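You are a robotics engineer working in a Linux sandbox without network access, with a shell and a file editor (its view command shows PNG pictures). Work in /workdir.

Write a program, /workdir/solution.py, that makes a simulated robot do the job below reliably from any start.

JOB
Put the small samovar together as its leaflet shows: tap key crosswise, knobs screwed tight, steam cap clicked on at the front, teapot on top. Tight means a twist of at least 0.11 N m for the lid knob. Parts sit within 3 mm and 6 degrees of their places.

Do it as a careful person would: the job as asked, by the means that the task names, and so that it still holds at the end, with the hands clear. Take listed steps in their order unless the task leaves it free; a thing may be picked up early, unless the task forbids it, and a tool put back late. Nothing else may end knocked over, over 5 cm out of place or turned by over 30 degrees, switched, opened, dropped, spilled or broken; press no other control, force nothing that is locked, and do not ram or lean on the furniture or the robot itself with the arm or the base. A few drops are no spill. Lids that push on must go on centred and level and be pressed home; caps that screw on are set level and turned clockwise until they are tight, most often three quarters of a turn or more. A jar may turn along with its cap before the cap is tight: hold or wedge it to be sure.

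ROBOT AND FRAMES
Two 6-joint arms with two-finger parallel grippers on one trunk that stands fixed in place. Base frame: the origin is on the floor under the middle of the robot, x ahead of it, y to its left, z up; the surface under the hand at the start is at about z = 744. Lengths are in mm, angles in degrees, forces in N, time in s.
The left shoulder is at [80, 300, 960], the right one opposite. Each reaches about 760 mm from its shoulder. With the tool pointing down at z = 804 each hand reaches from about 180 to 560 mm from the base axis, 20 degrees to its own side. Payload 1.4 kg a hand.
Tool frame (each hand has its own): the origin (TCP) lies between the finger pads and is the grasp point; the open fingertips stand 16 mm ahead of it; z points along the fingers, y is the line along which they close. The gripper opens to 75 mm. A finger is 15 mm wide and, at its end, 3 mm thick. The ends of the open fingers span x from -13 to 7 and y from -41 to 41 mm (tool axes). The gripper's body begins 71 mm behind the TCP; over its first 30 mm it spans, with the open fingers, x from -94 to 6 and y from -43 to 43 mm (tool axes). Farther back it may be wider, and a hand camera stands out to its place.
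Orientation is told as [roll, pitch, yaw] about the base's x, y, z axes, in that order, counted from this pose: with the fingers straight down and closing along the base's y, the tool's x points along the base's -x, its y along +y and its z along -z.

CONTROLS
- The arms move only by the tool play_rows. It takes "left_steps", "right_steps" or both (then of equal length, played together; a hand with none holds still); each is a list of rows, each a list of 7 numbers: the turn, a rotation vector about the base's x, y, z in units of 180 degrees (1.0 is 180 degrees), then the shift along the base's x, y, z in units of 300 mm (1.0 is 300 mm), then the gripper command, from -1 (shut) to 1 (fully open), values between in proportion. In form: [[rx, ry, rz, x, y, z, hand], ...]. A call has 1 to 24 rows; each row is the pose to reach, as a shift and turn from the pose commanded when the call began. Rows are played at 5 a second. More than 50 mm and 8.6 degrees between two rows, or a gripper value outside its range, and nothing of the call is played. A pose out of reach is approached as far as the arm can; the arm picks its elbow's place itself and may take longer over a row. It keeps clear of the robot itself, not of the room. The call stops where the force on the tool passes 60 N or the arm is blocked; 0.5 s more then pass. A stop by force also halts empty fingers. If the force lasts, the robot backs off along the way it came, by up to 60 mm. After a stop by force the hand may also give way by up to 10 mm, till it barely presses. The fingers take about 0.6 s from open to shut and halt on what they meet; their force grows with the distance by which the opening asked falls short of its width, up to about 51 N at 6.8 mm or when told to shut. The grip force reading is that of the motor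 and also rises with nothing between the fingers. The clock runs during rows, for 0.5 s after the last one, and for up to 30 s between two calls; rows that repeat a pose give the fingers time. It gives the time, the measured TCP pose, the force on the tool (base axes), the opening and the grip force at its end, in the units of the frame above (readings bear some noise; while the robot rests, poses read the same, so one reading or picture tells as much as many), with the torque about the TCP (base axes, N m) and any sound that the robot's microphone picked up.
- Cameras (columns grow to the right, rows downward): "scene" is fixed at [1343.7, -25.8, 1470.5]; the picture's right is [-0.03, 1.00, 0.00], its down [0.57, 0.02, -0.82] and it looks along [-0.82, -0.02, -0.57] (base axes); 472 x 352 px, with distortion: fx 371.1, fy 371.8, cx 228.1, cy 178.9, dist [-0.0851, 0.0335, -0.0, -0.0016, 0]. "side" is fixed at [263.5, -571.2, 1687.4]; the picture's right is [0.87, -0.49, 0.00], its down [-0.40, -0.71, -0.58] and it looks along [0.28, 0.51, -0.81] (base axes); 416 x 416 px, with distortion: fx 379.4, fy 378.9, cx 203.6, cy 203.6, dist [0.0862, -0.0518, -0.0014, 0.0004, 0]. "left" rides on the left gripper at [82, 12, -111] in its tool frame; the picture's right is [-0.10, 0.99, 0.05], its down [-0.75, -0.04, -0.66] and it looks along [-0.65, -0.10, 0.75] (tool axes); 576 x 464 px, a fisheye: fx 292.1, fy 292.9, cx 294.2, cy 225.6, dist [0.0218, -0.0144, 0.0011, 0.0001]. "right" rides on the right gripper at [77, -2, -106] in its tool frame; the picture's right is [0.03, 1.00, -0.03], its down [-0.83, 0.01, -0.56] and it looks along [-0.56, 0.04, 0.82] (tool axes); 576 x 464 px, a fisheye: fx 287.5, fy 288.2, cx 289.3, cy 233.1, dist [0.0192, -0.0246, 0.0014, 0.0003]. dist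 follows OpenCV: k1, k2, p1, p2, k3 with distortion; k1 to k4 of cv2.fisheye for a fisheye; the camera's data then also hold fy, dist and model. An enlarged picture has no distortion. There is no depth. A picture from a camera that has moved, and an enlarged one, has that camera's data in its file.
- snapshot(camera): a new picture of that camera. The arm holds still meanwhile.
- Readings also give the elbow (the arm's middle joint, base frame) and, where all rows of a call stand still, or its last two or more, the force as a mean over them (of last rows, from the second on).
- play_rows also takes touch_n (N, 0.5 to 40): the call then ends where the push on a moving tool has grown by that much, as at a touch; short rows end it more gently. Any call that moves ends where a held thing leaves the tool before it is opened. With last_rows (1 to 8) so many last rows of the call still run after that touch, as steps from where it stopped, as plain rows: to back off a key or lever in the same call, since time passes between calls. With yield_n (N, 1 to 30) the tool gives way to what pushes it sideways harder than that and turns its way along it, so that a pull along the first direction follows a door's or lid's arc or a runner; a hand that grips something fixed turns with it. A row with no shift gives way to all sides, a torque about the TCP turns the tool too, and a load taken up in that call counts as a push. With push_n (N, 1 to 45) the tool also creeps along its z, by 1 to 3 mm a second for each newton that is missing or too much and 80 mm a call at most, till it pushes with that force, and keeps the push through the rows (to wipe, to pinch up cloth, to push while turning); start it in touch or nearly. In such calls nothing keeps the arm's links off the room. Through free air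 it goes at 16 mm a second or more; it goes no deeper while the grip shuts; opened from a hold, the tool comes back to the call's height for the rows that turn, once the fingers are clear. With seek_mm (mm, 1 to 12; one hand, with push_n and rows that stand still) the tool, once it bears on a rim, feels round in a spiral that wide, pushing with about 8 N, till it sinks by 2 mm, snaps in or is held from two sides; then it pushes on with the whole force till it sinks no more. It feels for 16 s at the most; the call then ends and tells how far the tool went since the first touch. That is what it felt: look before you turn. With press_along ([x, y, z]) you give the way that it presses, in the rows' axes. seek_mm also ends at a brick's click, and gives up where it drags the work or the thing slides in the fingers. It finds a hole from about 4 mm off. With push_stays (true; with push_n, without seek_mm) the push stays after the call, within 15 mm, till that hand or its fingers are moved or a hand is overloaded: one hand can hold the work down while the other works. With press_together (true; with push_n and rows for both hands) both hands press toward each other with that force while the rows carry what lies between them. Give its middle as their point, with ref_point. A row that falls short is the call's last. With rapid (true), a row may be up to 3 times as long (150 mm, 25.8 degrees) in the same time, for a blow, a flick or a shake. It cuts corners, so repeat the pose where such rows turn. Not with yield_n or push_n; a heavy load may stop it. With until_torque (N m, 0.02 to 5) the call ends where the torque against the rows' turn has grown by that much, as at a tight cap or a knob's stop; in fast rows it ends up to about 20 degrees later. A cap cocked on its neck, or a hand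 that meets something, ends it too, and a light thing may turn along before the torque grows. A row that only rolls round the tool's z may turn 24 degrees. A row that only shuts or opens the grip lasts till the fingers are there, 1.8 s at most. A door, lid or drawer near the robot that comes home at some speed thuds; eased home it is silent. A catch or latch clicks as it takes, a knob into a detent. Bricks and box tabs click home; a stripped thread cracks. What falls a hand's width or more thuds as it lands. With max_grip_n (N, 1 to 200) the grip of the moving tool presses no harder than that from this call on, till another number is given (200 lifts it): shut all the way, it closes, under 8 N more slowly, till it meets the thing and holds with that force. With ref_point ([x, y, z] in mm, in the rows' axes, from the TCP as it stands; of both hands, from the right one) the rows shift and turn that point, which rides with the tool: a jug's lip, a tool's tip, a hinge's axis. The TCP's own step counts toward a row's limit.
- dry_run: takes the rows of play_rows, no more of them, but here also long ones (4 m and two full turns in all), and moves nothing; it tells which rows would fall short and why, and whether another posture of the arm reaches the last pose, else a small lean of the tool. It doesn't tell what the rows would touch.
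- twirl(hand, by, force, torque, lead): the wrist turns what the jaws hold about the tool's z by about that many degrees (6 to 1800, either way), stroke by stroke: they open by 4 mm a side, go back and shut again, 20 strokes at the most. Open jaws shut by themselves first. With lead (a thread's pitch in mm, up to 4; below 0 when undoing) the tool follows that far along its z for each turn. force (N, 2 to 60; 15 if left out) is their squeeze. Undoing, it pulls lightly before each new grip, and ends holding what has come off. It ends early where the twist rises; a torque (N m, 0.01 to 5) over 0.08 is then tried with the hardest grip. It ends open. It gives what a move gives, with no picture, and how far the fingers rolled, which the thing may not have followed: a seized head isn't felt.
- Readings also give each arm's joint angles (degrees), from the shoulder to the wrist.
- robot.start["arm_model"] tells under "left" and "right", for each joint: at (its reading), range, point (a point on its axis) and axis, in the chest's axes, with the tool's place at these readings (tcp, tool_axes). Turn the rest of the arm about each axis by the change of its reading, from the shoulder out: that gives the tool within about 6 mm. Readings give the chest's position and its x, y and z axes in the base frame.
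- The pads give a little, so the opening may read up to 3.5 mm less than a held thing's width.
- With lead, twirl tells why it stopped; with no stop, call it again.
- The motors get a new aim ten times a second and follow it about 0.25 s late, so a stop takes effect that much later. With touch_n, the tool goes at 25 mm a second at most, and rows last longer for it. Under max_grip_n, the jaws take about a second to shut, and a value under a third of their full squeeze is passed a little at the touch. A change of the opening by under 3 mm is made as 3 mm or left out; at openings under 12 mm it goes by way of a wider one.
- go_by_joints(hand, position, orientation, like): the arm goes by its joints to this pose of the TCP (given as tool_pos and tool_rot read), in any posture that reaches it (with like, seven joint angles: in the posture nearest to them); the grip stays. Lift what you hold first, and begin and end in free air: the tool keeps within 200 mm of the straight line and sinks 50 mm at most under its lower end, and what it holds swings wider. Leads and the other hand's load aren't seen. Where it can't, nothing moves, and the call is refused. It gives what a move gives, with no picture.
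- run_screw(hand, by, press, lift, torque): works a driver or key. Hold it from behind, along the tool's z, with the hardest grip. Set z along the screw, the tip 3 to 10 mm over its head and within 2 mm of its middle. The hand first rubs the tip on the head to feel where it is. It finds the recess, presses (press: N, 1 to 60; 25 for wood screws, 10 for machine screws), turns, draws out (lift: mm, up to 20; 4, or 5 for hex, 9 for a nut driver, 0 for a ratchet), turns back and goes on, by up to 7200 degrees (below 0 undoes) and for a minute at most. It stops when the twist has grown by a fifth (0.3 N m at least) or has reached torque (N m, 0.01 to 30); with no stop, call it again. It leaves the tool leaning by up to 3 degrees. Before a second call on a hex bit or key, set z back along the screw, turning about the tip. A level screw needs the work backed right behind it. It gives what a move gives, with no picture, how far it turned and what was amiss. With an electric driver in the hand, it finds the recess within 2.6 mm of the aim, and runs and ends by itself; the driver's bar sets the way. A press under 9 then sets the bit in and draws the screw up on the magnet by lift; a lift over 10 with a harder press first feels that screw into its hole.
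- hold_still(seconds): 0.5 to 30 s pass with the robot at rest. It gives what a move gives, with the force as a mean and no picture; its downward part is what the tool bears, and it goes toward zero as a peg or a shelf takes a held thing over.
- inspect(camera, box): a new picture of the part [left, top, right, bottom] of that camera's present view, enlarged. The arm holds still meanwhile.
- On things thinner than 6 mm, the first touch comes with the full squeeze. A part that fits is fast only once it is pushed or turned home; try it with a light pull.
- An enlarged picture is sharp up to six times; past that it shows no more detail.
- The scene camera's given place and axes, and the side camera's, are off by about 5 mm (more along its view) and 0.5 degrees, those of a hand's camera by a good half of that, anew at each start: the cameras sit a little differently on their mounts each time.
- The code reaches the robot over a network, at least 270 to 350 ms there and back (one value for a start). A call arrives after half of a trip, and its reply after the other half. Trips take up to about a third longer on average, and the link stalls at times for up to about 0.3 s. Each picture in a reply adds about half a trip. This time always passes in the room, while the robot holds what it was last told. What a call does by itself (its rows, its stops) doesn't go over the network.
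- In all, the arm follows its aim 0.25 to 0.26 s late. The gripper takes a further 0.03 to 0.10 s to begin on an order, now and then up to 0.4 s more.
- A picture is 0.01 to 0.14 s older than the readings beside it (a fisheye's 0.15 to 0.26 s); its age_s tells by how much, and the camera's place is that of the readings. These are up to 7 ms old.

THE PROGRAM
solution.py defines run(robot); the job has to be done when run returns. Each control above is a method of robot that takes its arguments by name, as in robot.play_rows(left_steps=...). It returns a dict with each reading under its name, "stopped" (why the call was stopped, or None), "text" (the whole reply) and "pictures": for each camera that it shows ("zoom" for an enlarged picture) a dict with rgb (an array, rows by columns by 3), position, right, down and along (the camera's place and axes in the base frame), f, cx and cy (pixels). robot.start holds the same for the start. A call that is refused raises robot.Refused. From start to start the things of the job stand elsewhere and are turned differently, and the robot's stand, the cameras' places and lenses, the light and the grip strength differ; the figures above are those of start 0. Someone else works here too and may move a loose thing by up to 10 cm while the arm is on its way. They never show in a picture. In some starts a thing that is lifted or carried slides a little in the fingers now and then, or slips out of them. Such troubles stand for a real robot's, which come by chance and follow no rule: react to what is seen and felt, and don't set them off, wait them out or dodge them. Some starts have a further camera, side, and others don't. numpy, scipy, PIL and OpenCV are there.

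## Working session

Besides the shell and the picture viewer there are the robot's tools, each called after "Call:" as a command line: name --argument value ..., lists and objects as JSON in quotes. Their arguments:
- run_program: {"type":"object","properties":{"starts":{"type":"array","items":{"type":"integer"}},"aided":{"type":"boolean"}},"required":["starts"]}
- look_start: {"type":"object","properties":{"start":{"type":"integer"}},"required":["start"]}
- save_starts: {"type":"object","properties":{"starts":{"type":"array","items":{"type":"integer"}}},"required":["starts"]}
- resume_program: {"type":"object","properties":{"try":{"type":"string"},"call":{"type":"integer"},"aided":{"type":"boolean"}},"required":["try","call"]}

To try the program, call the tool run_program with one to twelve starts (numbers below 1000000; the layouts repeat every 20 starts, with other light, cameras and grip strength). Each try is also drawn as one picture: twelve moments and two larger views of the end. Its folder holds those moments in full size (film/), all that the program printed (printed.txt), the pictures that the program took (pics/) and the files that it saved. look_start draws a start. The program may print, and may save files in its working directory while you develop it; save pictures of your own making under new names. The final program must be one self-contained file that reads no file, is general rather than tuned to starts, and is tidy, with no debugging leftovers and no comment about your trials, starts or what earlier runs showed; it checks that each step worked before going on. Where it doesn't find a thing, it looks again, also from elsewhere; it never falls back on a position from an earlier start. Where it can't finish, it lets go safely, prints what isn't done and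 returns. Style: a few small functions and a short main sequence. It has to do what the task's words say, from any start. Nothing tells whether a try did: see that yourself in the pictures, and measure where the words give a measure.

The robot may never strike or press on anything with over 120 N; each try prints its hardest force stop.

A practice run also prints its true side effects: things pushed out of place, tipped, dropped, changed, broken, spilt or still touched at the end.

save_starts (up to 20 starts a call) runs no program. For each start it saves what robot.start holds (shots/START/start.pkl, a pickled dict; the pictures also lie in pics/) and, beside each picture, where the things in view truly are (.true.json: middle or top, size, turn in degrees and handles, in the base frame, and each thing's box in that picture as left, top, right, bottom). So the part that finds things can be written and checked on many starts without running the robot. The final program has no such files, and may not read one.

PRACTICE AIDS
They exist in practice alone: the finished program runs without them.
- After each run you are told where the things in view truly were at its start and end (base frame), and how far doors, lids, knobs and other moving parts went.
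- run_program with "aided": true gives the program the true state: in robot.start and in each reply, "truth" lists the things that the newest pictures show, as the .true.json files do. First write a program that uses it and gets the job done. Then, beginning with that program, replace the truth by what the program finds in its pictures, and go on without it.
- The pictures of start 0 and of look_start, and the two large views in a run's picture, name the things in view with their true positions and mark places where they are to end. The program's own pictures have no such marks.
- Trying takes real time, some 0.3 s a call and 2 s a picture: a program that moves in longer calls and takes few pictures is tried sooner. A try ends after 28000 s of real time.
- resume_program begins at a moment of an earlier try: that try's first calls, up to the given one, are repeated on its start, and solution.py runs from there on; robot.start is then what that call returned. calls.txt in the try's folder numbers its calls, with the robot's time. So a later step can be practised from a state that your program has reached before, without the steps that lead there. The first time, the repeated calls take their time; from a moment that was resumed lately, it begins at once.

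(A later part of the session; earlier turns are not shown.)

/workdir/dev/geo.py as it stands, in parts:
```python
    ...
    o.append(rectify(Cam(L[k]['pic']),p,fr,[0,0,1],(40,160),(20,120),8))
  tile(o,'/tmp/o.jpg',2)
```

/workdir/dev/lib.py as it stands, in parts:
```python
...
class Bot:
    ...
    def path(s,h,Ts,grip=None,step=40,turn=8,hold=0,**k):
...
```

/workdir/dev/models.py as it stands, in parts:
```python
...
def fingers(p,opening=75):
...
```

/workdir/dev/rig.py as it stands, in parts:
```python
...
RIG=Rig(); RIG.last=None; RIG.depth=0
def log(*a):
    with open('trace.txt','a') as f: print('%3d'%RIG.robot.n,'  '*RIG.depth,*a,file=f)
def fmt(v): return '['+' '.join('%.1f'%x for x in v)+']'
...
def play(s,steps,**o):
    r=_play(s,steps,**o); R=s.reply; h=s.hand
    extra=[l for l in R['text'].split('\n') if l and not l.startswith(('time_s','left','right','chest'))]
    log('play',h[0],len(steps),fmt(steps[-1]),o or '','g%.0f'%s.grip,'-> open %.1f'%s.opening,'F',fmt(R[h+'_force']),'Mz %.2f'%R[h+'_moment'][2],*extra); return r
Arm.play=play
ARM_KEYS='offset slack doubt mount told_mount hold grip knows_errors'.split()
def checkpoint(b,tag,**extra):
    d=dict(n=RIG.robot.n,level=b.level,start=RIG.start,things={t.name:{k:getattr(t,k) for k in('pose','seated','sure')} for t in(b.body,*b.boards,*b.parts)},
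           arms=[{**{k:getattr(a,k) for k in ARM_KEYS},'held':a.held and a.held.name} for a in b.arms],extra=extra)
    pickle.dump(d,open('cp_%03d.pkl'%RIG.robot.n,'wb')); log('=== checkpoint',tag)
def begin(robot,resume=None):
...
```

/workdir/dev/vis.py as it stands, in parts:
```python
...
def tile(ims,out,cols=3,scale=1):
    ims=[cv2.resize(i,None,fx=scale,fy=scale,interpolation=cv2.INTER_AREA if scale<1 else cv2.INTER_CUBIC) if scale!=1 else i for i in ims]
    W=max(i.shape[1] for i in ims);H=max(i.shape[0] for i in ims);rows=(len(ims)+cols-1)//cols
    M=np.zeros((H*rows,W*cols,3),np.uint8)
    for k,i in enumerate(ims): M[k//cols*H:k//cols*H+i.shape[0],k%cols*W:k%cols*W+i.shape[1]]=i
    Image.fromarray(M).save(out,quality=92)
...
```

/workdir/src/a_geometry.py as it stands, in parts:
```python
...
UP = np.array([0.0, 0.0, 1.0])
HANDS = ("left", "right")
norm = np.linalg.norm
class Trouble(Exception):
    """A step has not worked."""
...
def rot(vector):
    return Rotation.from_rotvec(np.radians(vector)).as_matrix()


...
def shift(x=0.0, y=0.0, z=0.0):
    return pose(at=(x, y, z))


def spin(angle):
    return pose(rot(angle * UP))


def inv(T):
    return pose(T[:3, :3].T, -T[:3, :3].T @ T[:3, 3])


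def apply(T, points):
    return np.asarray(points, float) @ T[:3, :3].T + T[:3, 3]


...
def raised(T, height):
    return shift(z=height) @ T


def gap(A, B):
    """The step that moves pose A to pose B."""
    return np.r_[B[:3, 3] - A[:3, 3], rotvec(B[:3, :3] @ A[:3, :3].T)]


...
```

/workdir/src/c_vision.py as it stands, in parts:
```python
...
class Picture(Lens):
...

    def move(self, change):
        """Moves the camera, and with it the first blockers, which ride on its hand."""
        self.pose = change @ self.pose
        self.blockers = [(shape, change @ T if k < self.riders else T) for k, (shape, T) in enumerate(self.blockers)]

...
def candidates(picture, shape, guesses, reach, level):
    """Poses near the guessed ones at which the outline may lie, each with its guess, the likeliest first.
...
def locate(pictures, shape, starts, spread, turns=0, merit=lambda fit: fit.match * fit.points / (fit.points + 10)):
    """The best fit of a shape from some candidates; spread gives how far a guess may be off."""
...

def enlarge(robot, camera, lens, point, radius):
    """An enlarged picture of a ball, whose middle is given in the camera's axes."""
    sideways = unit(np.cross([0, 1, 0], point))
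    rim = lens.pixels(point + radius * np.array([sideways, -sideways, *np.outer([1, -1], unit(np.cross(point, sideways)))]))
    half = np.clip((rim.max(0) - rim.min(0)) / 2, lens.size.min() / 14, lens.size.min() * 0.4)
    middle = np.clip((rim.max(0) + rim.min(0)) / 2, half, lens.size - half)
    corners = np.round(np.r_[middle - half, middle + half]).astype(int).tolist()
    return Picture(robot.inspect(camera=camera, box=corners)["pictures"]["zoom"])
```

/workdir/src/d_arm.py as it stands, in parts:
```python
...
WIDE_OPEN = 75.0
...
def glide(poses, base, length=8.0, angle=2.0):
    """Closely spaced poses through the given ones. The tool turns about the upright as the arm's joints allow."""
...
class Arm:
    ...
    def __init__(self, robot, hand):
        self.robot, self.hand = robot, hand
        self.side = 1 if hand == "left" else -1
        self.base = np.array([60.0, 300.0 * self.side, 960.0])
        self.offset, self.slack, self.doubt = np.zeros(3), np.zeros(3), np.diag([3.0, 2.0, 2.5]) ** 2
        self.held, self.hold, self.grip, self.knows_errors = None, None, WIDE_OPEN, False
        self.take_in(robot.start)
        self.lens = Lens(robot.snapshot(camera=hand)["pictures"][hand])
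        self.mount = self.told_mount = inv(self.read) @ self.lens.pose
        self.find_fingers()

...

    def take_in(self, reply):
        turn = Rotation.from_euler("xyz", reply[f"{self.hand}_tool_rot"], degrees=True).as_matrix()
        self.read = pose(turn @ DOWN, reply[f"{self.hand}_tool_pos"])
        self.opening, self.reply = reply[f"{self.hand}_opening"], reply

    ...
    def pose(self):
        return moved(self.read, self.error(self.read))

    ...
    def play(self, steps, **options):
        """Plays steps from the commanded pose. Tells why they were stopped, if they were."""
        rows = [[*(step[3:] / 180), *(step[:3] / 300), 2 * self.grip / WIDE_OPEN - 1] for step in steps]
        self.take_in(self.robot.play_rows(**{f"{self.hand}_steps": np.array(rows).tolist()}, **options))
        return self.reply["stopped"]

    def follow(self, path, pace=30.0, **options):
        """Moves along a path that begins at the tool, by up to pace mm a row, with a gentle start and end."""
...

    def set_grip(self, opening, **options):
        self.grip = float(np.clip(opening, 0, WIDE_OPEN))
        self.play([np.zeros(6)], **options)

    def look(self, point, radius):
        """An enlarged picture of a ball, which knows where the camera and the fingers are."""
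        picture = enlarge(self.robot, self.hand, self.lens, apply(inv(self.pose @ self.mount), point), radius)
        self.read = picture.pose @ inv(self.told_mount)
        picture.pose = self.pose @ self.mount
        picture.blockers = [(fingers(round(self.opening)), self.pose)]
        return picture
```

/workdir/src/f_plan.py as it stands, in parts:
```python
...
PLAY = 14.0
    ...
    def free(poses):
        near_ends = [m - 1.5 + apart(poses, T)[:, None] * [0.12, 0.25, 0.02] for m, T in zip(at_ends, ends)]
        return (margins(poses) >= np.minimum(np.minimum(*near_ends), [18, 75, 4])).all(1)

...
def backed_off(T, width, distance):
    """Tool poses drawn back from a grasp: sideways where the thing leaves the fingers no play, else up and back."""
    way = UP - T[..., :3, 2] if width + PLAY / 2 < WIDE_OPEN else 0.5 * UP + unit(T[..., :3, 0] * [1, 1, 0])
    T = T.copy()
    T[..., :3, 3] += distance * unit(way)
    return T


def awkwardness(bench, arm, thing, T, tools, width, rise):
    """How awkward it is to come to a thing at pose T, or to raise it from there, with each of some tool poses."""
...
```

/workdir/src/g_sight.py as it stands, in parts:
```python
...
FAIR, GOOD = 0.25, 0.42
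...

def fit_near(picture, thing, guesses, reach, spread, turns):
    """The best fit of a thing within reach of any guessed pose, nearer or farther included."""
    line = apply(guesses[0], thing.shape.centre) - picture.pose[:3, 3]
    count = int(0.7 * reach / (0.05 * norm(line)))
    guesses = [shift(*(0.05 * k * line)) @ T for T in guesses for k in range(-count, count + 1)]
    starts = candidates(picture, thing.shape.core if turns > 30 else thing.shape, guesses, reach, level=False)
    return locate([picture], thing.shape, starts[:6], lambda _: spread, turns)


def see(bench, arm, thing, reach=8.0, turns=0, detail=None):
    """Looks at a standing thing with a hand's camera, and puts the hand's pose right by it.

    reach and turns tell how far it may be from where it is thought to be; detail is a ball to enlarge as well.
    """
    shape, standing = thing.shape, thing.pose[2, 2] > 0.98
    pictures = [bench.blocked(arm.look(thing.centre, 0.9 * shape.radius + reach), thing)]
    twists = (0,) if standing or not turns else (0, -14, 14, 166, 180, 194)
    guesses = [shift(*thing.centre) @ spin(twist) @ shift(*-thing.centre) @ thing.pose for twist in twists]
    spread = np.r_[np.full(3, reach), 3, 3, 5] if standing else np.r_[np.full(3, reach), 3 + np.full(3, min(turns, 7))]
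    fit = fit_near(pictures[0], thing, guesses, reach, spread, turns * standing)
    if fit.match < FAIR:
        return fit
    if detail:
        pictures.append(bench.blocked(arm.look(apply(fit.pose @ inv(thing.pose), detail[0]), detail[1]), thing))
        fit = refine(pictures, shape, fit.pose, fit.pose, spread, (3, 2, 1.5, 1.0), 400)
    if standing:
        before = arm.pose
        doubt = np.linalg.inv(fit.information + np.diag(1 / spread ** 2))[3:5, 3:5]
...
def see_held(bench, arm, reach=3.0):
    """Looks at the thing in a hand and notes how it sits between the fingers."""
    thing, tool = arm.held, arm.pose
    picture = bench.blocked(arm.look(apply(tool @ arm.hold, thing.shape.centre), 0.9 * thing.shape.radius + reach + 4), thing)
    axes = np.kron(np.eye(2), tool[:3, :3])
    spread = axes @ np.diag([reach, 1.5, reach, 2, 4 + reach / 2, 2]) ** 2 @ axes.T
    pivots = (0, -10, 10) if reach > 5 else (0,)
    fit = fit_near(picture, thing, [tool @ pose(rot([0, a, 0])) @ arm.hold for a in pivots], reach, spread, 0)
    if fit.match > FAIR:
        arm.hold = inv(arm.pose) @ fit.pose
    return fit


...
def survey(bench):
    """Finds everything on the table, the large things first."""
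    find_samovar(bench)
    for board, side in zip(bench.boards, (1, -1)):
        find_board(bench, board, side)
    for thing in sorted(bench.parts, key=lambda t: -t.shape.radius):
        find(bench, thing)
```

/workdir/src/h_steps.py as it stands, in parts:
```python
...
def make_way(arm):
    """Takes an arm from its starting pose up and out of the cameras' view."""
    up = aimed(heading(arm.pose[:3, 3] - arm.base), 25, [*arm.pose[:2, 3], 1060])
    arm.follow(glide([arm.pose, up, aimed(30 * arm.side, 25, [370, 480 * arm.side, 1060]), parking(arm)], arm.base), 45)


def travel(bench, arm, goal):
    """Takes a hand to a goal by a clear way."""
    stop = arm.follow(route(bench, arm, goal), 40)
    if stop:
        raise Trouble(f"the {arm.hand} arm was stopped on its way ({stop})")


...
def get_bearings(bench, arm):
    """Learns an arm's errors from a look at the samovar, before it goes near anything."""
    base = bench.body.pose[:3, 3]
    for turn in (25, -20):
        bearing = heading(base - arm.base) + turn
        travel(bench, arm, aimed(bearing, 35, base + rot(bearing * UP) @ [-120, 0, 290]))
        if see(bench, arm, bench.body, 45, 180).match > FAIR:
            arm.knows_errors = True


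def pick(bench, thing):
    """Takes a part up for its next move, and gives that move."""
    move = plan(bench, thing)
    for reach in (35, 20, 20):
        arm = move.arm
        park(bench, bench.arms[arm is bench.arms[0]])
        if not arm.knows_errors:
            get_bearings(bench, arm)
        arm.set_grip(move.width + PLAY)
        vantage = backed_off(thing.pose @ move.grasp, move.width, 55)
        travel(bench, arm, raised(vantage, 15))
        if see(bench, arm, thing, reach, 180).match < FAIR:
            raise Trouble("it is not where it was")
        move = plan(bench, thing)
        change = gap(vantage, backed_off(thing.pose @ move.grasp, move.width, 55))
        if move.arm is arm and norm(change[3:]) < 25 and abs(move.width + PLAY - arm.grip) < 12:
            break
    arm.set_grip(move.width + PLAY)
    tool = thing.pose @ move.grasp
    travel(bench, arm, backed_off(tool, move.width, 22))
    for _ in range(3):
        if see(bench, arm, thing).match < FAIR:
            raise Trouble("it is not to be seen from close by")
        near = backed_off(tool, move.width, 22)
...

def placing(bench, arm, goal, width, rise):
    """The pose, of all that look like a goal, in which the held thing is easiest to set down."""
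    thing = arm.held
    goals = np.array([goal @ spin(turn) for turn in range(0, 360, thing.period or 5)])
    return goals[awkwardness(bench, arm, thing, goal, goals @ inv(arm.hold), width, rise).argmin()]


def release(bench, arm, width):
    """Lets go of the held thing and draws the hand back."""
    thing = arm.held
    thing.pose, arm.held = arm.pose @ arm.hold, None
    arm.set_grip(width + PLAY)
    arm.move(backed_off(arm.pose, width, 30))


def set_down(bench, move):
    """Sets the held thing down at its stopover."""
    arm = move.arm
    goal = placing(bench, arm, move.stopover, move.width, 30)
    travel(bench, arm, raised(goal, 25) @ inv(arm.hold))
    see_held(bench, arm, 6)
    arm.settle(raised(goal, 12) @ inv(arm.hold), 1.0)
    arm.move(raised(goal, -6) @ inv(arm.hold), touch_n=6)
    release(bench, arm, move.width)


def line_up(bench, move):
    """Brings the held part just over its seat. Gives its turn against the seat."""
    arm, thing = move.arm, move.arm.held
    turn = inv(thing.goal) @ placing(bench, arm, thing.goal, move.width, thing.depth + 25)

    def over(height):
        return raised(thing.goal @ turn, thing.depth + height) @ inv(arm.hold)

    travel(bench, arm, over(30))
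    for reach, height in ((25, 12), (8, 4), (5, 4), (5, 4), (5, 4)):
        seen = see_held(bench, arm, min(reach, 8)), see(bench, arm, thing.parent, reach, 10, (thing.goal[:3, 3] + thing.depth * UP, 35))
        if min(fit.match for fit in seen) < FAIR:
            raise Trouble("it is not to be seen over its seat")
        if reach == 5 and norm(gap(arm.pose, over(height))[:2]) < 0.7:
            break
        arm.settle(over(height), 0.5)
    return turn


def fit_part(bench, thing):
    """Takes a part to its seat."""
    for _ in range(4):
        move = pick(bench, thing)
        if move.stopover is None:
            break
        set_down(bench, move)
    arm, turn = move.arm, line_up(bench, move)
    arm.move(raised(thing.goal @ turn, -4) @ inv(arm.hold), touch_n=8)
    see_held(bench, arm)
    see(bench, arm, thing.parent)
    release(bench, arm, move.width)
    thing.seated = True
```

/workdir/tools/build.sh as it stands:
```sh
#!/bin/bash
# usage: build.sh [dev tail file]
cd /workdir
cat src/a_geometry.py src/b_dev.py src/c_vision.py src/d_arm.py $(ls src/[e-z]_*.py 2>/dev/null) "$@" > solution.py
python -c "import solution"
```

```bash
cd /workdir && python - <<'E'
def sub(p,a,b):
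    s=open(p).read(); assert a in s,(p,a[:40]); open(p,'w').write(s.replace(a,b))
def between(p,a,b,new):
    s=open(p).read(); i=s.index(a); j=s.index(b,i) if b else len(s); open(p,'w').write(s[:i]+new+s[j:])
open('/workdir/dev/ed.py','w').write('''def sub(p,a,b):
    p='/workdir/'+p; s=open(p).read(); assert a in s,(p,a[:60]); open(p,'w').write(s.replace(a,b))
def between(p,a,b,new):
    p='/workdir/'+p; s=open(p).read(); i=s.index(a); j=s.index(b,i+1) if b else len(s); open(p,'w').write(s[:i]+new+s[j:])
''')
# fit_near moves to the vision file and takes a shape
between('src/g_sight.py','def fit_near(','def see(','')
sub('src/c_vision.py','def enlarge(','''def fit_near(picture, shape, guesses, reach, spread, turns=0, grain=0.05):
    """The best fit of a shape within reach of any guessed pose; grain is the share by which its distance is varied."""
    line = apply(guesses[0], shape.centre) - picture.pose[:3, 3]
    count = int(0.7 * reach / (grain * norm(line)))
    guesses = [shift(*(grain * k * line)) @ T for T in guesses for k in range(-count, count + 1)]
    starts = candidates(picture, shape.core if turns > 30 else shape, guesses, reach, level=False)
    return locate([picture], shape, starts[:6], lambda _: spread, turns)


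def enlarge(''')
sub('src/g_sight.py','fit_near(pictures[0], thing, guesses','fit_near(pictures[0], shape, guesses')
sub('src/g_sight.py','fit_near(picture, thing, [tool @ pose(rot([0, a, 0])) @ arm.hold for a in pivots], reach, spread, 0)','fit_near(picture, thing.shape, [tool @ pose(rot([0, a, 0])) @ arm.hold for a in pivots], reach, spread)')
between('src/d_arm.py','        self.find_fingers()','    def take_in','''        self.finger_match = 0.15
        self.find_fingers()

    def find_fingers(self):
        """Puts the camera's place on the hand right by where it sees the fingers."""
        picture = self.look(self.pose[:3, 3], 58)
        (shape, T), = picture.blockers
        picture.blockers = []
        fit = fit_near(picture, shape, [T], 10, [3, 3, 3, 0.2, 0.2, 0.2], grain=0.015)
        if fit.match > self.finger_match:
            self.mount, self.finger_match = inv(fit.pose) @ T @ self.mount, fit.match

''')
between('src/d_arm.py','    def move(self','    def set_grip','''    def move(self, T):
        return self.follow(glide([self.pose, T], self.base), 12)

    def nudge(self, step):
        """Makes a short step. Gives the part of it that the tool has not followed."""
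        before = self.pose
        self.play([step * share for share in np.linspace(0, 1, 3 + int(max(norm(step[:3]), 2 * norm(step[3:])) / 8))[1:]])
        return step - gap(before, self.pose)

    def settle(self, T, within=0.7, height=1.5):
        """Moves to a pose close by and makes up for what the soft joints fall short. Tells whether the way was free."""
        behind = np.zeros(6)
        for _ in range(6):
            error = gap(self.pose, T)
            if norm(error[:2]) < within and abs(error[2]) < height and norm(error[3:]) < 1.2 * within:
                break
            error[2] *= abs(error[2]) > 0.6 * height
            behind += self.nudge(error * (0.75 if norm(error[:3]) > 9 else 1))
            if norm(behind[:3]) > 18:
                self.nudge(-0.8 * behind)
                return False
        return True

    def lower(self, T, mouth, firmness=14.0):
        """Lowers the tool to a pose in short steps, till it is held up. Gives the height that is left.

        It steers as long as it is higher than mouth, and gives up where it has stood still for firmness mm of steps.
        """
        stalled = 0.0
        while True:
            step = gap(self.pose, T)
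            height = -step[2]
            if stalled > (firmness if height > 1.5 else 5) or height < -12:
                break
            step *= height > mouth - 3 and stalled < 6
            step[2] = -np.clip(0.5 * (height - mouth if height > mouth - 8 else height), 3, 10 if stalled < 4 else 3)
            behind = -self.nudge(step)[2]
            stalled = stalled + behind if behind > -0.6 * step[2] else max(behind, 0)
        self.leaning = stalled
        return height

    def ease(self):
        """Takes back the push that lowering has left."""
        self.nudge(np.r_[self.leaning * UP, 0, 0, 0])
        self.leaning = 0.0

''')
sub('src/h_steps.py','''        if see(bench, arm, bench.body, 45, 180)''','''        if arm.finger_match < 0.33:
            arm.find_fingers()
        if see(bench, arm, bench.body, 45, 180)''')
between('src/h_steps.py','''    arm.set_grip(move.width + PLAY)
    tool =''','    hold = inv','''    arm.set_grip(move.width + PLAY)
    travel(bench, arm, backed_off(thing.pose @ move.grasp, move.width, 24))
    if see(bench, arm, thing).match < FAIR:
        raise Trouble("it is not to be seen from close by")
    arm.settle(backed_off(thing.pose @ move.grasp, move.width, 20), 3, 6)
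    if not arm.settle(thing.pose @ move.grasp, 1.2):
        raise Trouble("the fingers have met something")
''')
sub('src/d_arm.py','''        self.grip = float(np.clip(opening, 0, WIDE_OPEN))
        self.play([np.zeros(6)], **options)
''','''        before, self.grip = self.grip, float(np.clip(opening, 0, WIDE_OPEN))
        if options or self.grip != before:
            self.play([np.zeros(6)], **options)
''')
between('src/h_steps.py','def placing(','def release','''def placing(bench, arm, goal, width, rise, sweep=0):
    """The pose, of all that look like a goal, in which the held thing is easiest to set down and to turn on by sweep."""
    thing = arm.held
    goals = np.array([goal @ spin(turn) for turn in range(0, 360, thing.period or 5)])
    costs = np.minimum(awkwardness(bench, arm, thing, goal, goals @ inv(arm.hold), width, rise), 100)
    ahead = np.maximum.accumulate([np.roll(costs, k) for k in range(sweep // 5 + 1)])
    return goals[(costs + ahead.mean(0)).argmin()]


''')
sub('src/h_steps.py','''    arm.settle(raised(goal, 12) @ inv(arm.hold), 1.0)
    arm.move(raised(goal, -6) @ inv(arm.hold), touch_n=6)
''','''    arm.lower(goal @ inv(arm.hold), 4)
    arm.ease()
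''')
sub('src/h_steps.py','thing.depth + 25)\n\n    def over','thing.depth + 25, 90 * (thing in bench.knobs))\n\n    def over')
sub('src/h_steps.py','''        if reach == 5 and norm(gap(arm.pose, over(height))[:2]) < 0.7:
            break
        arm.settle(over(height), 0.5)
''','''        if reach == 5 and norm(gap(arm.pose, over(height))[:2]) < 2.5:
            break
        arm.settle(over(height), 1.5, 3)
''')
sub('src/h_steps.py','((25, 12), (8, 4), (5, 4), (5, 4), (5, 4))','((25, 9), (5, 9), (5, 9), (5, 9))')
between('src/h_steps.py','    arm.move(raised(thing.goal @ turn, -4)',None,'''    arm.lower(thing.goal @ turn @ inv(arm.hold), thing.depth)
    arm.ease()
    see_held(bench, arm)
    see(bench, arm, thing.parent)
    return move
''')
sub('dev/rig.py',"knows_errors'","knows_errors finger_match'")
sub('dev/rig.py','''    log('play',h[0]''','''    if RIG.quiet and not extra: return r
    log('play',h[0]''')
sub('dev/rig.py','''ARM_KEYS=''','''RIG.quiet=0
def quiet(name):
    f=getattr(Arm,name)
    def g(s,T,*a,**k):
        RIG.quiet+=1; n=RIG.robot.n
        try: r=f(s,T,*a,**k)
        finally: RIG.quiet-=1
        log(name,s.hand[0],'x%d'%(RIG.robot.n-n),'left',fmt(gap(s.pose,T)),'F',fmt(s.reply[s.hand+'_force']),'' if r is True else r if r is False else '%.1f'%r); return r
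    setattr(Arm,name,g)
quiet('settle'); quiet('lower')
ARM_KEYS=''')
E
cat > dev/r1.py <<'E'
def run(robot):
    b,_=begin(robot)
    for a in b.arms: make_way(a)
    survey(b); checkpoint(b,'survey')
    for t in (b.key,b.lid,b.knobs[0]):
        try: m=fit_part(b,t)
        except Trouble as e: print(t.name,e); return
        checkpoint(b,t.name+' held',hand=m.arm.hand)
        if t is b.knobs[0]: break
        release(b,m.arm,m.width); t.seated=True
        checkpoint(b,t.name)
E
tools/build.sh dev/rig.py dev/r1.py
```

```text
(no output)
```

Call:
run_program --starts '[7,14]' --aided true

```text
start 7: the program ran to its end; ended at 62 s after 35 calls; force stops 0; side effects: none; picture: runs/013_start7/film.png
truly, at the start (base frame, mm): small samovar middle [367.0, -39.0, 843.0], turned -79.0 degrees; tap key middle [324.0, 175.0, 781.0], turned 24.0 degrees; small samovar lid middle [478.0, 247.0, 768.0], turned -15.0 degrees; samovar crown middle [479.0, -227.0, 771.0], turned -111.0 degrees; spotted teapot middle [355.0, -268.0, 782.0], turned -103.0 degrees; spotted teapot lid middle [498.0, -299.0, 767.0], turned -90.0 degrees; lid knob middle [329.0, 312.0, 764.0], turned -44.0 degrees; lid knob middle [308.0, 262.0, 770.0], turned 151.0 degrees; steam cap middle [317.0, -190.0, 762.0], turned 83.0 degrees; teapot board middle [389.0, -263.0, 749.0], turned -89.0 degrees; orange t-shirt middle [453.0, -548.0, 775.0], its own corners (two of the hem, then the upper outer ends) [[460.0, -627.0, 745.0], [450.0, -556.0, 744.0], [551.0, -497.0, 744.0], [378.0, -605.0, 744.0]], the middle of its top edge [474.0, -464.0, 748.0], 21% lying open; samovar leaflet middle [728.0, -192.0, 876.0], turned -102.0 degrees; samovar lid board middle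 [393.0, 258.0, 758.0], turned -89.0 degrees
truly, at the end (base frame, mm): small samovar middle [367.0, -39.0, 843.0], turned -79.0 degrees; tap key middle [291.0, 176.0, 760.0], turned 73.0 degrees; small samovar lid middle [478.0, 247.0, 768.0], turned -15.0 degrees; samovar crown middle [479.0, -227.0, 771.0], turned -111.0 degrees; spotted teapot middle [355.0, -268.0, 782.0], turned -103.0 degrees; spotted teapot lid middle [498.0, -299.0, 767.0], turned -90.0 degrees; lid knob middle [331.0, 314.0, 764.0], turned 45.0 degrees; lid knob middle [308.0, 262.0, 770.0], turned 151.0 degrees; steam cap middle [317.0, -190.0, 762.0], turned 83.0 degrees; teapot board middle [389.0, -263.0, 749.0], turned -89.0 degrees; samovar lid board middle [393.0, 258.0, 758.0], turned -89.0 degrees; orange t-shirt middle [453.0, -548.0, 775.0], its own corners (two of the hem, then the upper outer ends) [[460.0, -627.0, 745.0], [450.0, -556.0, 744.0], [551.0, -497.0, 744.0], [378.0, -605.0, 744.0]], the middle of its top edge [474.0, -464.0, 748.0], 21% lying open; samovar leaflet middle [728.0, -192.0, 876.0], turned -102.0 degrees
tap key it is not to be seen over its seat

start 14: the program ran to its end; ended at 212 s after 147 calls; force stops 0; side effects: sv knob1 is still touched; picture: runs/013_start14/film.png
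truly, at the start (base frame, mm): small samovar middle [388.0, -85.0, 835.0], turned -98.0 degrees; tap key middle [297.0, 127.0, 774.0], turned 140.0 degrees; small samovar lid middle [453.0, 208.0, 761.0], turned -144.0 degrees; samovar crown middle [494.0, -296.0, 764.0], turned 6.0 degrees; spotted teapot middle [377.0, -339.0, 775.0], turned 174.0 degrees; spotted teapot lid middle [490.0, -439.0, 760.0], turned -6.0 degrees; lid knob middle [287.0, 247.0, 762.0], turned -36.0 degrees; lid knob middle [295.0, 173.0, 762.0], turned -72.0 degrees; steam cap middle [279.0, -309.0, 754.0], turned 153.0 degrees; samovar lid board middle [376.0, 189.0, 751.0], turned -85.0 degrees; teapot board middle [373.0, -370.0, 742.0], turned -85.0 degrees
truly, at the end (base frame, mm): small samovar middle [391.0, -85.0, 835.0], turned -98.0 degrees; tap key middle [322.0, -75.0, 830.0], turned 82.0 degrees; small samovar lid middle [422.0, -91.0, 897.0], turned -99.0 degrees; samovar crown middle [494.0, -296.0, 764.0], turned 6.0 degrees; spotted teapot middle [377.0, -339.0, 775.0], turned 174.0 degrees; spotted teapot lid middle [490.0, -439.0, 760.0], turned -6.0 degrees; lid knob middle [287.0, 247.0, 762.0], turned -36.0 degrees; lid knob middle [430.0, -39.0, 916.0], turned -71.0 degrees; steam cap middle [279.0, -309.0, 754.0], turned 153.0 degrees; samovar lid board middle [376.0, 189.0, 751.0], turned -85.0 degrees; teapot board middle [373.0, -370.0, 742.0], turned -85.0 degrees; samovar leaflet middle [761.0, -319.0, 868.0], turned -86.0 degrees
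```

```bash
cd /workdir && cut -c1-150 runs/013_start7/trace.txt | sed -n '17,40p'; cut -c1-150 runs/013_start14/trace.txt | grep -v ' play ' | sed -n '13,200p'
```

```text
 19  see l samovar 0.42/443 off [1.4 -8.5 -3.8] slack [-0.4 -1.0 0.7] err[10.3 -4.0 2.0] yaw2 tilt0/0
 20  play l 8 [60.0 72.2 2.6 -1.4 0.8 -46.1]  g75 -> open 74.9 F [0.0 -0.1 -1.4] Mz 0.09
 21  see l samovar 0.42/422 off [5.4 -5.0 -1.2] slack [-1.1 -0.1 2.1] err[10.3 -4.0 2.0] yaw1 tilt0/0
 22  play l 1 [0.0 0.0 0.0 0.0 0.0 0.0]  g20 -> open 20.2 F [-0.9 -0.7 0.0] Mz 0.02
 23  play l 14 [-43.4 91.9 -163.5 5.1 11.0 89.5]  g20 -> open 20.2 F [2.4 0.0 2.3] Mz -0.07
 24  see l tap key 0.49/502 off [1.4 -8.3 0.8] slack [-1.1 -0.1 2.1] err[8.8 -4.0 -2.9] yaw0 tilt0/0
 24  plan tap key left lean 25.0 w 6.0 cost 0.4 
 25  play l 3 [9.9 7.5 -49.2 0.9 0.2 1.0]  g20 -> open 20.2 F [-1.6 -0.4 2.6] Mz 0.07
 26  see l tap key 0.45/534 off [2.7 -7.3 -1.0] slack [-1.2 0.1 2.0] err[8.8 -4.0 -2.9] yaw0 tilt0/0
 26  settle l x0 left [-2.4 -1.1 -0.6 0.5 0.3 -0.2] F [-1.6 -0.4 2.6] 
 28  settle l x2 left [-0.8 -0.0 -1.0 -0.0 0.0 0.2] F [-1.2 -1.7 3.0] 
 29  play l 1 [0.0 0.0 0.0 0.0 0.0 0.0] {'max_grip_n': 30.0} g0 -> open 5.4 F [0.1 -0.3 1.8] Mz -0.03
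 30  play l 4 [0.0 0.0 30.0 0.0 0.0 0.0]  g0 -> open 0.0 F [0.6 0.2 -1.7] Mz -0.01 stopped in row 4 (left hand): the held thing left the tool; the com
 31  held tap key 0.07/428 hold [5.6 0.3 22.3] axis [-42.4 0.0 -90.6] to goal [-219.7 67.6 -30.7 0.4 0.4 -77.6]
 32  play l 19 [-19.9 -222.2 80.4 -1.9 1.5 -102.4]  g0 -> open 0.0 F [-3.3 3.5 -0.9] Mz -0.02
 33  held tap key 0.13/299 hold [5.6 0.3 22.3] axis [-42.4 0.0 -90.6] to goal [-0.7 0.7 52.0 -0.2 -0.0 0.2]
 35  see l samovar 0.41/843 off [8.3 -4.5 -5.0] slack [-1.0 -0.2 1.6] err[10.3 -4.0 2.0] yaw1 tilt0/0
 17  plan tap key left lean 25.0 w 6.0 cost 0.2 
 19  see l samovar 0.45/431 off [-3.4 -3.7 -6.5] slack [1.9 -0.2 0.6] err[-0.6 -10.5 4.4] yaw1 tilt0/0
 21  see l samovar 0.47/431 off [-3.6 -3.8 -5.9] slack [1.6 -0.0 1.2] err[-0.6 -10.5 4.4] yaw1 tilt0/0
 24  see l tap key 0.48/509 off [-3.9 -2.1 -1.6] slack [1.7 0.2 1.2] err[-1.4 -9.6 -1.8] yaw0 tilt0/0
 24  plan tap key left lean 25.0 w 6.0 cost 0.2 
 26  see l tap key 0.50/534 off [-1.6 -2.2 -4.7] slack [1.6 0.1 1.2] err[-1.4 -9.6 -1.8] yaw-0 tilt0/0
 27  settle l x1 left [0.4 0.1 2.5 -0.3 0.1 -0.1] F [0.1 -0.2 1.0] 
 29  settle l x2 left [0.7 -0.4 1.0 -0.1 -0.3 -0.1] F [-3.1 1.5 2.8] 
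 32  held tap key 0.43/407 hold [3.5 0.0 21.0] axis [-43.0 -0.4 -90.3] to goal [-200.6 -50.9 -30.2 1.0 1.0 57.7]
 34  held tap key 0.45/409 hold [3.6 -0.0 20.7] axis [-43.4 -0.7 -90.1] to goal [-0.3 1.2 54.4 -0.5 0.2 -0.1]
 36  see l samovar 0.45/842 off [0.9 -2.3 -5.8] slack [1.7 -0.3 0.7] err[-0.6 -10.5 4.4] yaw1 tilt0/0
 38  settle l x2 left [-1.0 0.7 1.0 -0.1 0.2 -0.1] F [0.1 -0.9 0.6] 
 39  held tap key 0.46/409 hold [3.4 -0.0 21.0] axis [-43.4 -0.7 -90.1] to goal [0.8 1.2 28.2 -0.2 0.0 -0.0]
 41  see l samovar 0.41/828 off [0.7 -2.4 -6.1] slack [1.6 -0.4 0.7] err[-0.6 -10.5 4.4] yaw1 tilt0/0
 52  lower l x11 left [0.4 0.3 0.1 0.0 0.1 0.1] F [0.9 -0.8 4.2] -0.1
 54  held tap key 0.40/335 hold [3.2 -0.2 21.3] axis [-42.9 -0.5 -90.3] to goal [0.6 0.1 0.2 -0.4 0.2 -0.1]
 55  see l samovar 0.46/431 off [0.3 -2.4 -6.0] slack [1.6 -0.4 0.8] err[-0.6 -10.5 4.4] yaw1 tilt0/0
 55  === checkpoint tap key held
 57  === checkpoint tap key
 57  plan lid left lean 40.0 w 49.0 cost 3.1 
 60  see l lid 0.30/437 off [0.4 -12.8 -6.6] slack [1.6 -0.2 1.0] err[0.3 -11.4 -2.1] yaw179 tilt0/0
 60  plan lid left lean 40.0 w 49.0 cost 3.3 
 62  see l lid 0.58/435 off [-0.7 -9.2 -4.5] slack [1.6 -0.1 0.9] err[0.3 -11.4 -2.1] yaw-1 tilt0/0
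 62  plan lid left lean 40.0 w 49.0 cost 3.1 
 64  see l lid 0.63/440 off [0.0 -10.7 -4.9] slack [1.5 -0.0 1.0] err[0.3 -11.4 -2.1] yaw0 tilt0/0
 64  plan lid left lean 40.0 w 49.0 cost 3.1 
 66  see l lid 0.57/441 off [0.6 -8.5 -5.1] slack [1.5 -0.0 1.0] err[0.3 -11.4 -2.1] yaw0 tilt0/0
 67  settle l x1 left [0.1 1.0 -0.2 0.0 0.3 0.1] F [0.3 0.1 1.3] 
 73  settle l x6 left [0.2 -0.3 -0.1 0.2 0.2 0.1] F [-4.7 0.0 1.0] 
 76  held lid 0.49/441 hold [5.9 0.1 16.5] axis [-64.3 -0.4 -76.6] to goal [-298.2 -10.4 -115.1 -0.1 1.3 -46.2]
 78  held lid 0.46/440 hold [5.9 0.1 16.5] axis [-64.3 -0.4 -76.6] to goal [-4.5 2.4 84.0 2.9 0.3 -0.2]
 80  see l samovar 0.44/313 off [-5.4 -3.0 -7.4] slack [1.7 0.0 1.2] err[-3.6 -10.5 4.4] yaw-0 tilt0/0
 82  settle l x2 left [-0.5 0.4 1.5 0.1 -0.0 -0.1] F [2.6 -3.2 -0.7] 
 83  held lid 0.46/437 hold [5.9 0.1 16.5] axis [-64.3 -0.4 -76.6] to goal [0.7 0.3 62.0 -0.3 -0.1 0.1]
 85  see l samovar 0.44/314 off [-6.4 -4.3 -8.7] slack [1.8 0.1 1.3] err[-3.6 -10.5 4.4] yaw0 tilt0/0
101  lower l x16 left [-0.7 0.3 -0.1 0.5 1.0 0.0] F [-0.4 -1.7 2.5] 0.1
103  held lid 0.31/341 hold [6.9 0.4 15.1] axis [-62.8 -0.6 -77.8] to goal [-0.6 -0.0 1.0 -0.8 -2.2 1.0]
104  see l samovar 0.34/285 off [-6.3 -4.1 -9.5] slack [1.6 -0.0 1.2] err[-3.6 -10.5 4.4] yaw0 tilt0/0
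104  === checkpoint lid held
106  === checkpoint lid
106  plan lid knob 1 right lean 25.0 w 22.6 cost 0.0 
109  see r samovar 0.27/378 off [-4.5 -17.9 -16.5] slack [4.0 1.8 -0.2] err[-3.6 -10.5 4.4] yaw3 tilt0/0
111  see r samovar 0.37/332 off [-1.1 -24.5 -10.4] slack [3.5 2.2 0.6] err[-3.6 -10.5 4.4] yaw1 tilt0/0
114  see r lid knob 1 0.55/522 off [10.4 -27.6 -14.5] slack [3.9 2.3 0.6] err[-0.6 -10.2 -1.0] yaw0 tilt0/0
114  plan lid knob 1 right lean 25.0 w 22.6 cost 0.0 
116  see r lid knob 1 0.60/562 off [10.9 -27.9 -15.9] slack [4.4 2.4 0.6] err[-0.6 -10.2 -1.0] yaw0 tilt0/0
117  settle r x1 left [0.6 -0.8 1.7 0.1 0.0 -0.2] F [4.3 7.6 0.1] 
121  settle r x4 left [0.1 0.4 1.2 0.1 0.0 0.0] F [1.4 3.4 0.3] 
124  held lid knob 1 0.60/559 hold [-0.4 0.1 13.8] axis [-41.9 -0.3 -90.8] to goal [-191.3 -157.0 -119.6 -0.7 0.6 0.0]
126  held lid knob 1 0.60/559 hold [-0.5 0.1 13.9] axis [-41.9 -0.3 -90.8] to goal [-3.8 0.9 45.3 -0.2 -2.4 0.0]
128  see r lid 0.54/444 off [-6.5 -20.0 -12.3] slack [4.5 2.5 0.9] err[-6.0 -8.3 -1.3] yaw0 tilt0/0
130  settle r x2 left [1.2 -0.9 -2.6 -0.2 0.0 -0.1] F [3.5 2.0 1.4] 
131  held lid knob 1 0.60/559 hold [-0.4 0.1 13.9] axis [-41.9 -0.3 -90.8] to goal [-0.6 -1.0 21.5 0.2 -0.1 0.0]
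133  see r lid 0.49/550 off [-6.3 -19.0 -12.0] slack [4.5 2.6 1.1] err[-6.0 -8.3 -1.3] yaw-0 tilt0/0
144  lower r x11 left [0.4 -1.2 -2.8 -0.8 0.8 0.0] F [-0.1 -0.7 6.8] 2.8
146  held lid knob 1 0.51/544 hold [-0.3 0.1 13.7] axis [-42.1 -0.3 -90.7] to goal [1.2 -1.8 4.1 0.3 -0.2 0.0]
147  see r lid 0.33/317 off [-4.4 -19.0 -10.5] slack [4.5 2.8 0.9] err[-4.0 -7.3 -1.3] yaw1 tilt0/0
147  === checkpoint lid knob 1 held
```

```bash
cd /workdir && cat > tools/fits.py <<'E'
import sys,glob,cv2,numpy as np
sys.path.insert(0,'/workdir/dev')
from vis import tile
ims=[]; sc=.8; cols=4
for a in sys.argv[1:]:
    if a[0]=='x': sc=float(a[1:]); cols=int(3.3/sc); continue
    run,ns=a.split(':')
    for n in ns.split(','):
        for f in sorted(glob.glob(f'/workdir/runs/{run.replace("_","_start")}/fits/{int(n):03d}_*')):
            im=cv2.imread(f)[...,::-1]; ims+=[im[:,k:k+480] for k in range(0,im.shape[1],480)]
tile(ims,'/tmp/o.jpg',min(cols,len(ims)),sc)
E
python tools/fits.py 013_14:60,103,133,146,147,109,54; sed -n '/^ 5[5-9]/p' runs/013_start14/trace.txt | cut -c1-150; grep -a "^ 30" runs/013_start7/trace.txt
```

```text
 55  see l samovar 0.46/431 off [0.3 -2.4 -6.0] slack [1.6 -0.4 0.8] err[-0.6 -10.5 4.4] yaw1 tilt0/0
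 55  === checkpoint tap key held
 56  play l 1 [0.0 0.0 0.0 0.0 0.0 0.0]  g20 -> open 20.3 F [1.0 0.6 1.4] Mz -0.01
 57  play l 4 [0.9 6.7 29.2 0.0 -0.0 0.0]  g20 -> open 20.3 F [-3.4 0.1 -3.4] Mz 0.08
 57  === checkpoint tap key
 57  plan lid left lean 40.0 w 49.0 cost 3.1 
 58  play l 1 [0.0 0.0 0.0 0.0 0.0 0.0]  g63 -> open 63.4 F [-0.8 -0.9 -0.5] Mz 0.01
 59  play l 10 [128.0 294.1 -30.2 -13.9 -3.5 32.4]  g63 -> open 63.4 F [-6.3 -1.4 0.6] Mz 0.06
 30  play l 4 [0.0 0.0 30.0 0.0 0.0 0.0]  g0 -> open 0.0 F [0.6 0.2 -1.7] Mz -0.01 stopped in row 4 (left hand): the held thing left the tool; the commanded pose is now the measured one
```

View /tmp/o.jpg

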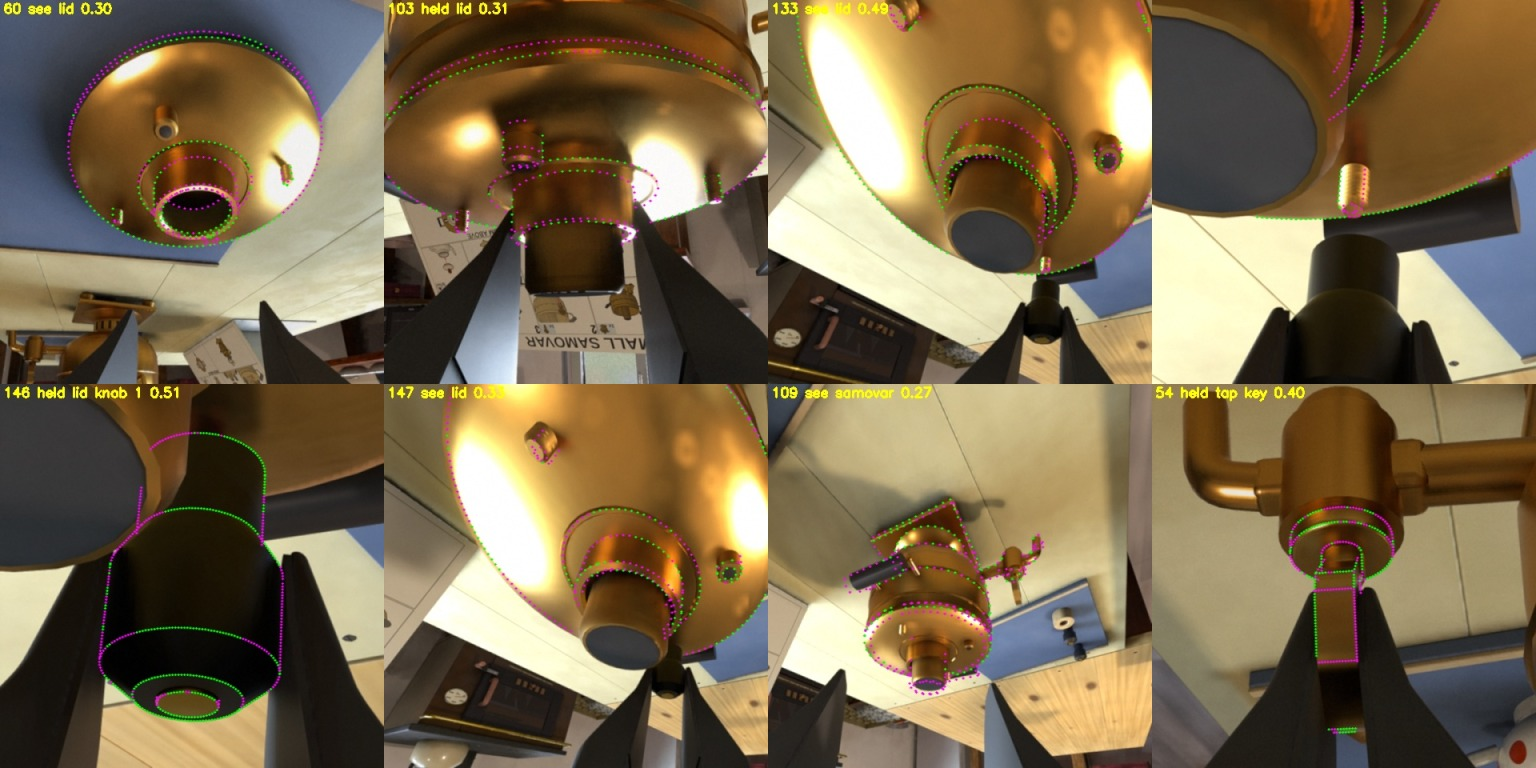

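```bash
cd /workdir && cat >> dev/rig.py <<'E'
def truths(*names):
    return ' | '.join('%s %s y%.0f t%.0f'%(t['name'][-4:],fmt(t['centre']),t['yaw'],t['tilt']) for n in names for t in RIG.robot.truth if t['name']==n and t['centre'][2]>820)
E
cat > dev/r2.py <<'E'
def run(robot):
    b,x=begin(robot,'/workdir/runs/013_start14/cp_147.pkl'); a=b.arms[HANDS.index(x['hand'])]; k=a.held
    see_held(b,a); see(b,a,b.lid)
    T0=a.pose; c=(T0@a.hold)[:3,3]
    about=lambda t:shift(*c)@spin(t)@shift(*-c)@T0
    print([t for t in RIG.robot.truth if 'knob' in t['name']][0])
    tr=lambda:log(truths('lid knob','small samovar lid','small samovar'))
    for s in range(9):
        a.set_grip(0,max_grip_n=12 if s<6 else 25)
        a.nudge(np.r_[0,0,-4,0,0,0.])
        a.follow(np.array([shift(*(a.pose[:3,3]-T0[:3,3]))@about(-t) for t in range(0,91,3)])); tr()
        a.nudge(np.r_[0,0,4,0,0,0.])
        a.set_grip(33); 
        a.follow(np.array([about(-t) for t in range(90,-1,-3)])); a.settle(T0); tr()
E
tools/build.sh dev/rig.py dev/r2.py
```

```text
(no output)
```

Call:
resume_program --try "013_start14" --call 147 --aided true

```text
start 14: the program ran to its end; ended at 365 s after 84 calls; force stops 0; side effects: none; picture: runs/014_start14/film.png
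truly, at the start (base frame, mm): small samovar middle [388.0, -85.0, 835.0], turned -98.0 degrees; tap key middle [297.0, 127.0, 774.0], turned 140.0 degrees; small samovar lid middle [453.0, 208.0, 761.0], turned -144.0 degrees; samovar crown middle [494.0, -296.0, 764.0], turned 6.0 degrees; spotted teapot middle [377.0, -339.0, 775.0], turned 174.0 degrees; spotted teapot lid middle [490.0, -439.0, 760.0], turned -6.0 degrees; lid knob middle [287.0, 247.0, 762.0], turned -36.0 degrees; lid knob middle [295.0, 173.0, 762.0], turned -72.0 degrees; steam cap middle [279.0, -309.0, 754.0], turned 153.0 degrees; samovar lid board middle [376.0, 189.0, 751.0], turned -85.0 degrees; teapot board middle [373.0, -370.0, 742.0], turned -85.0 degrees
truly, at the end (base frame, mm): small samovar middle [390.0, -85.0, 835.0], turned -98.0 degrees; tap key middle [321.0, -75.0, 830.0], turned 82.0 degrees; small samovar lid middle [421.0, -88.0, 897.0], turned -108.0 degrees; samovar crown middle [494.0, -296.0, 764.0], turned 6.0 degrees; spotted teapot middle [377.0, -339.0, 775.0], turned 174.0 degrees; spotted teapot lid middle [490.0, -439.0, 760.0], turned -6.0 degrees; lid knob middle [287.0, 247.0, 762.0], turned -36.0 degrees; lid knob middle [438.0, -38.0, 913.0], turned -131.0 degrees; steam cap middle [279.0, -309.0, 754.0], turned 153.0 degrees; samovar lid board middle [376.0, 189.0, 751.0], turned -85.0 degrees; teapot board middle [373.0, -370.0, 742.0], turned -85.0 degrees; samovar leaflet middle [761.0, -319.0, 868.0], turned -86.0 degrees
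{'name': 'lid knob', 'centre': [287.0, 247.0, 762.0], 'size': [23.0, 23.0, 35.0], 'yaw': -36.0, 'tilt': 0, 'foot_top_z': [745.0, 780.0]}
```

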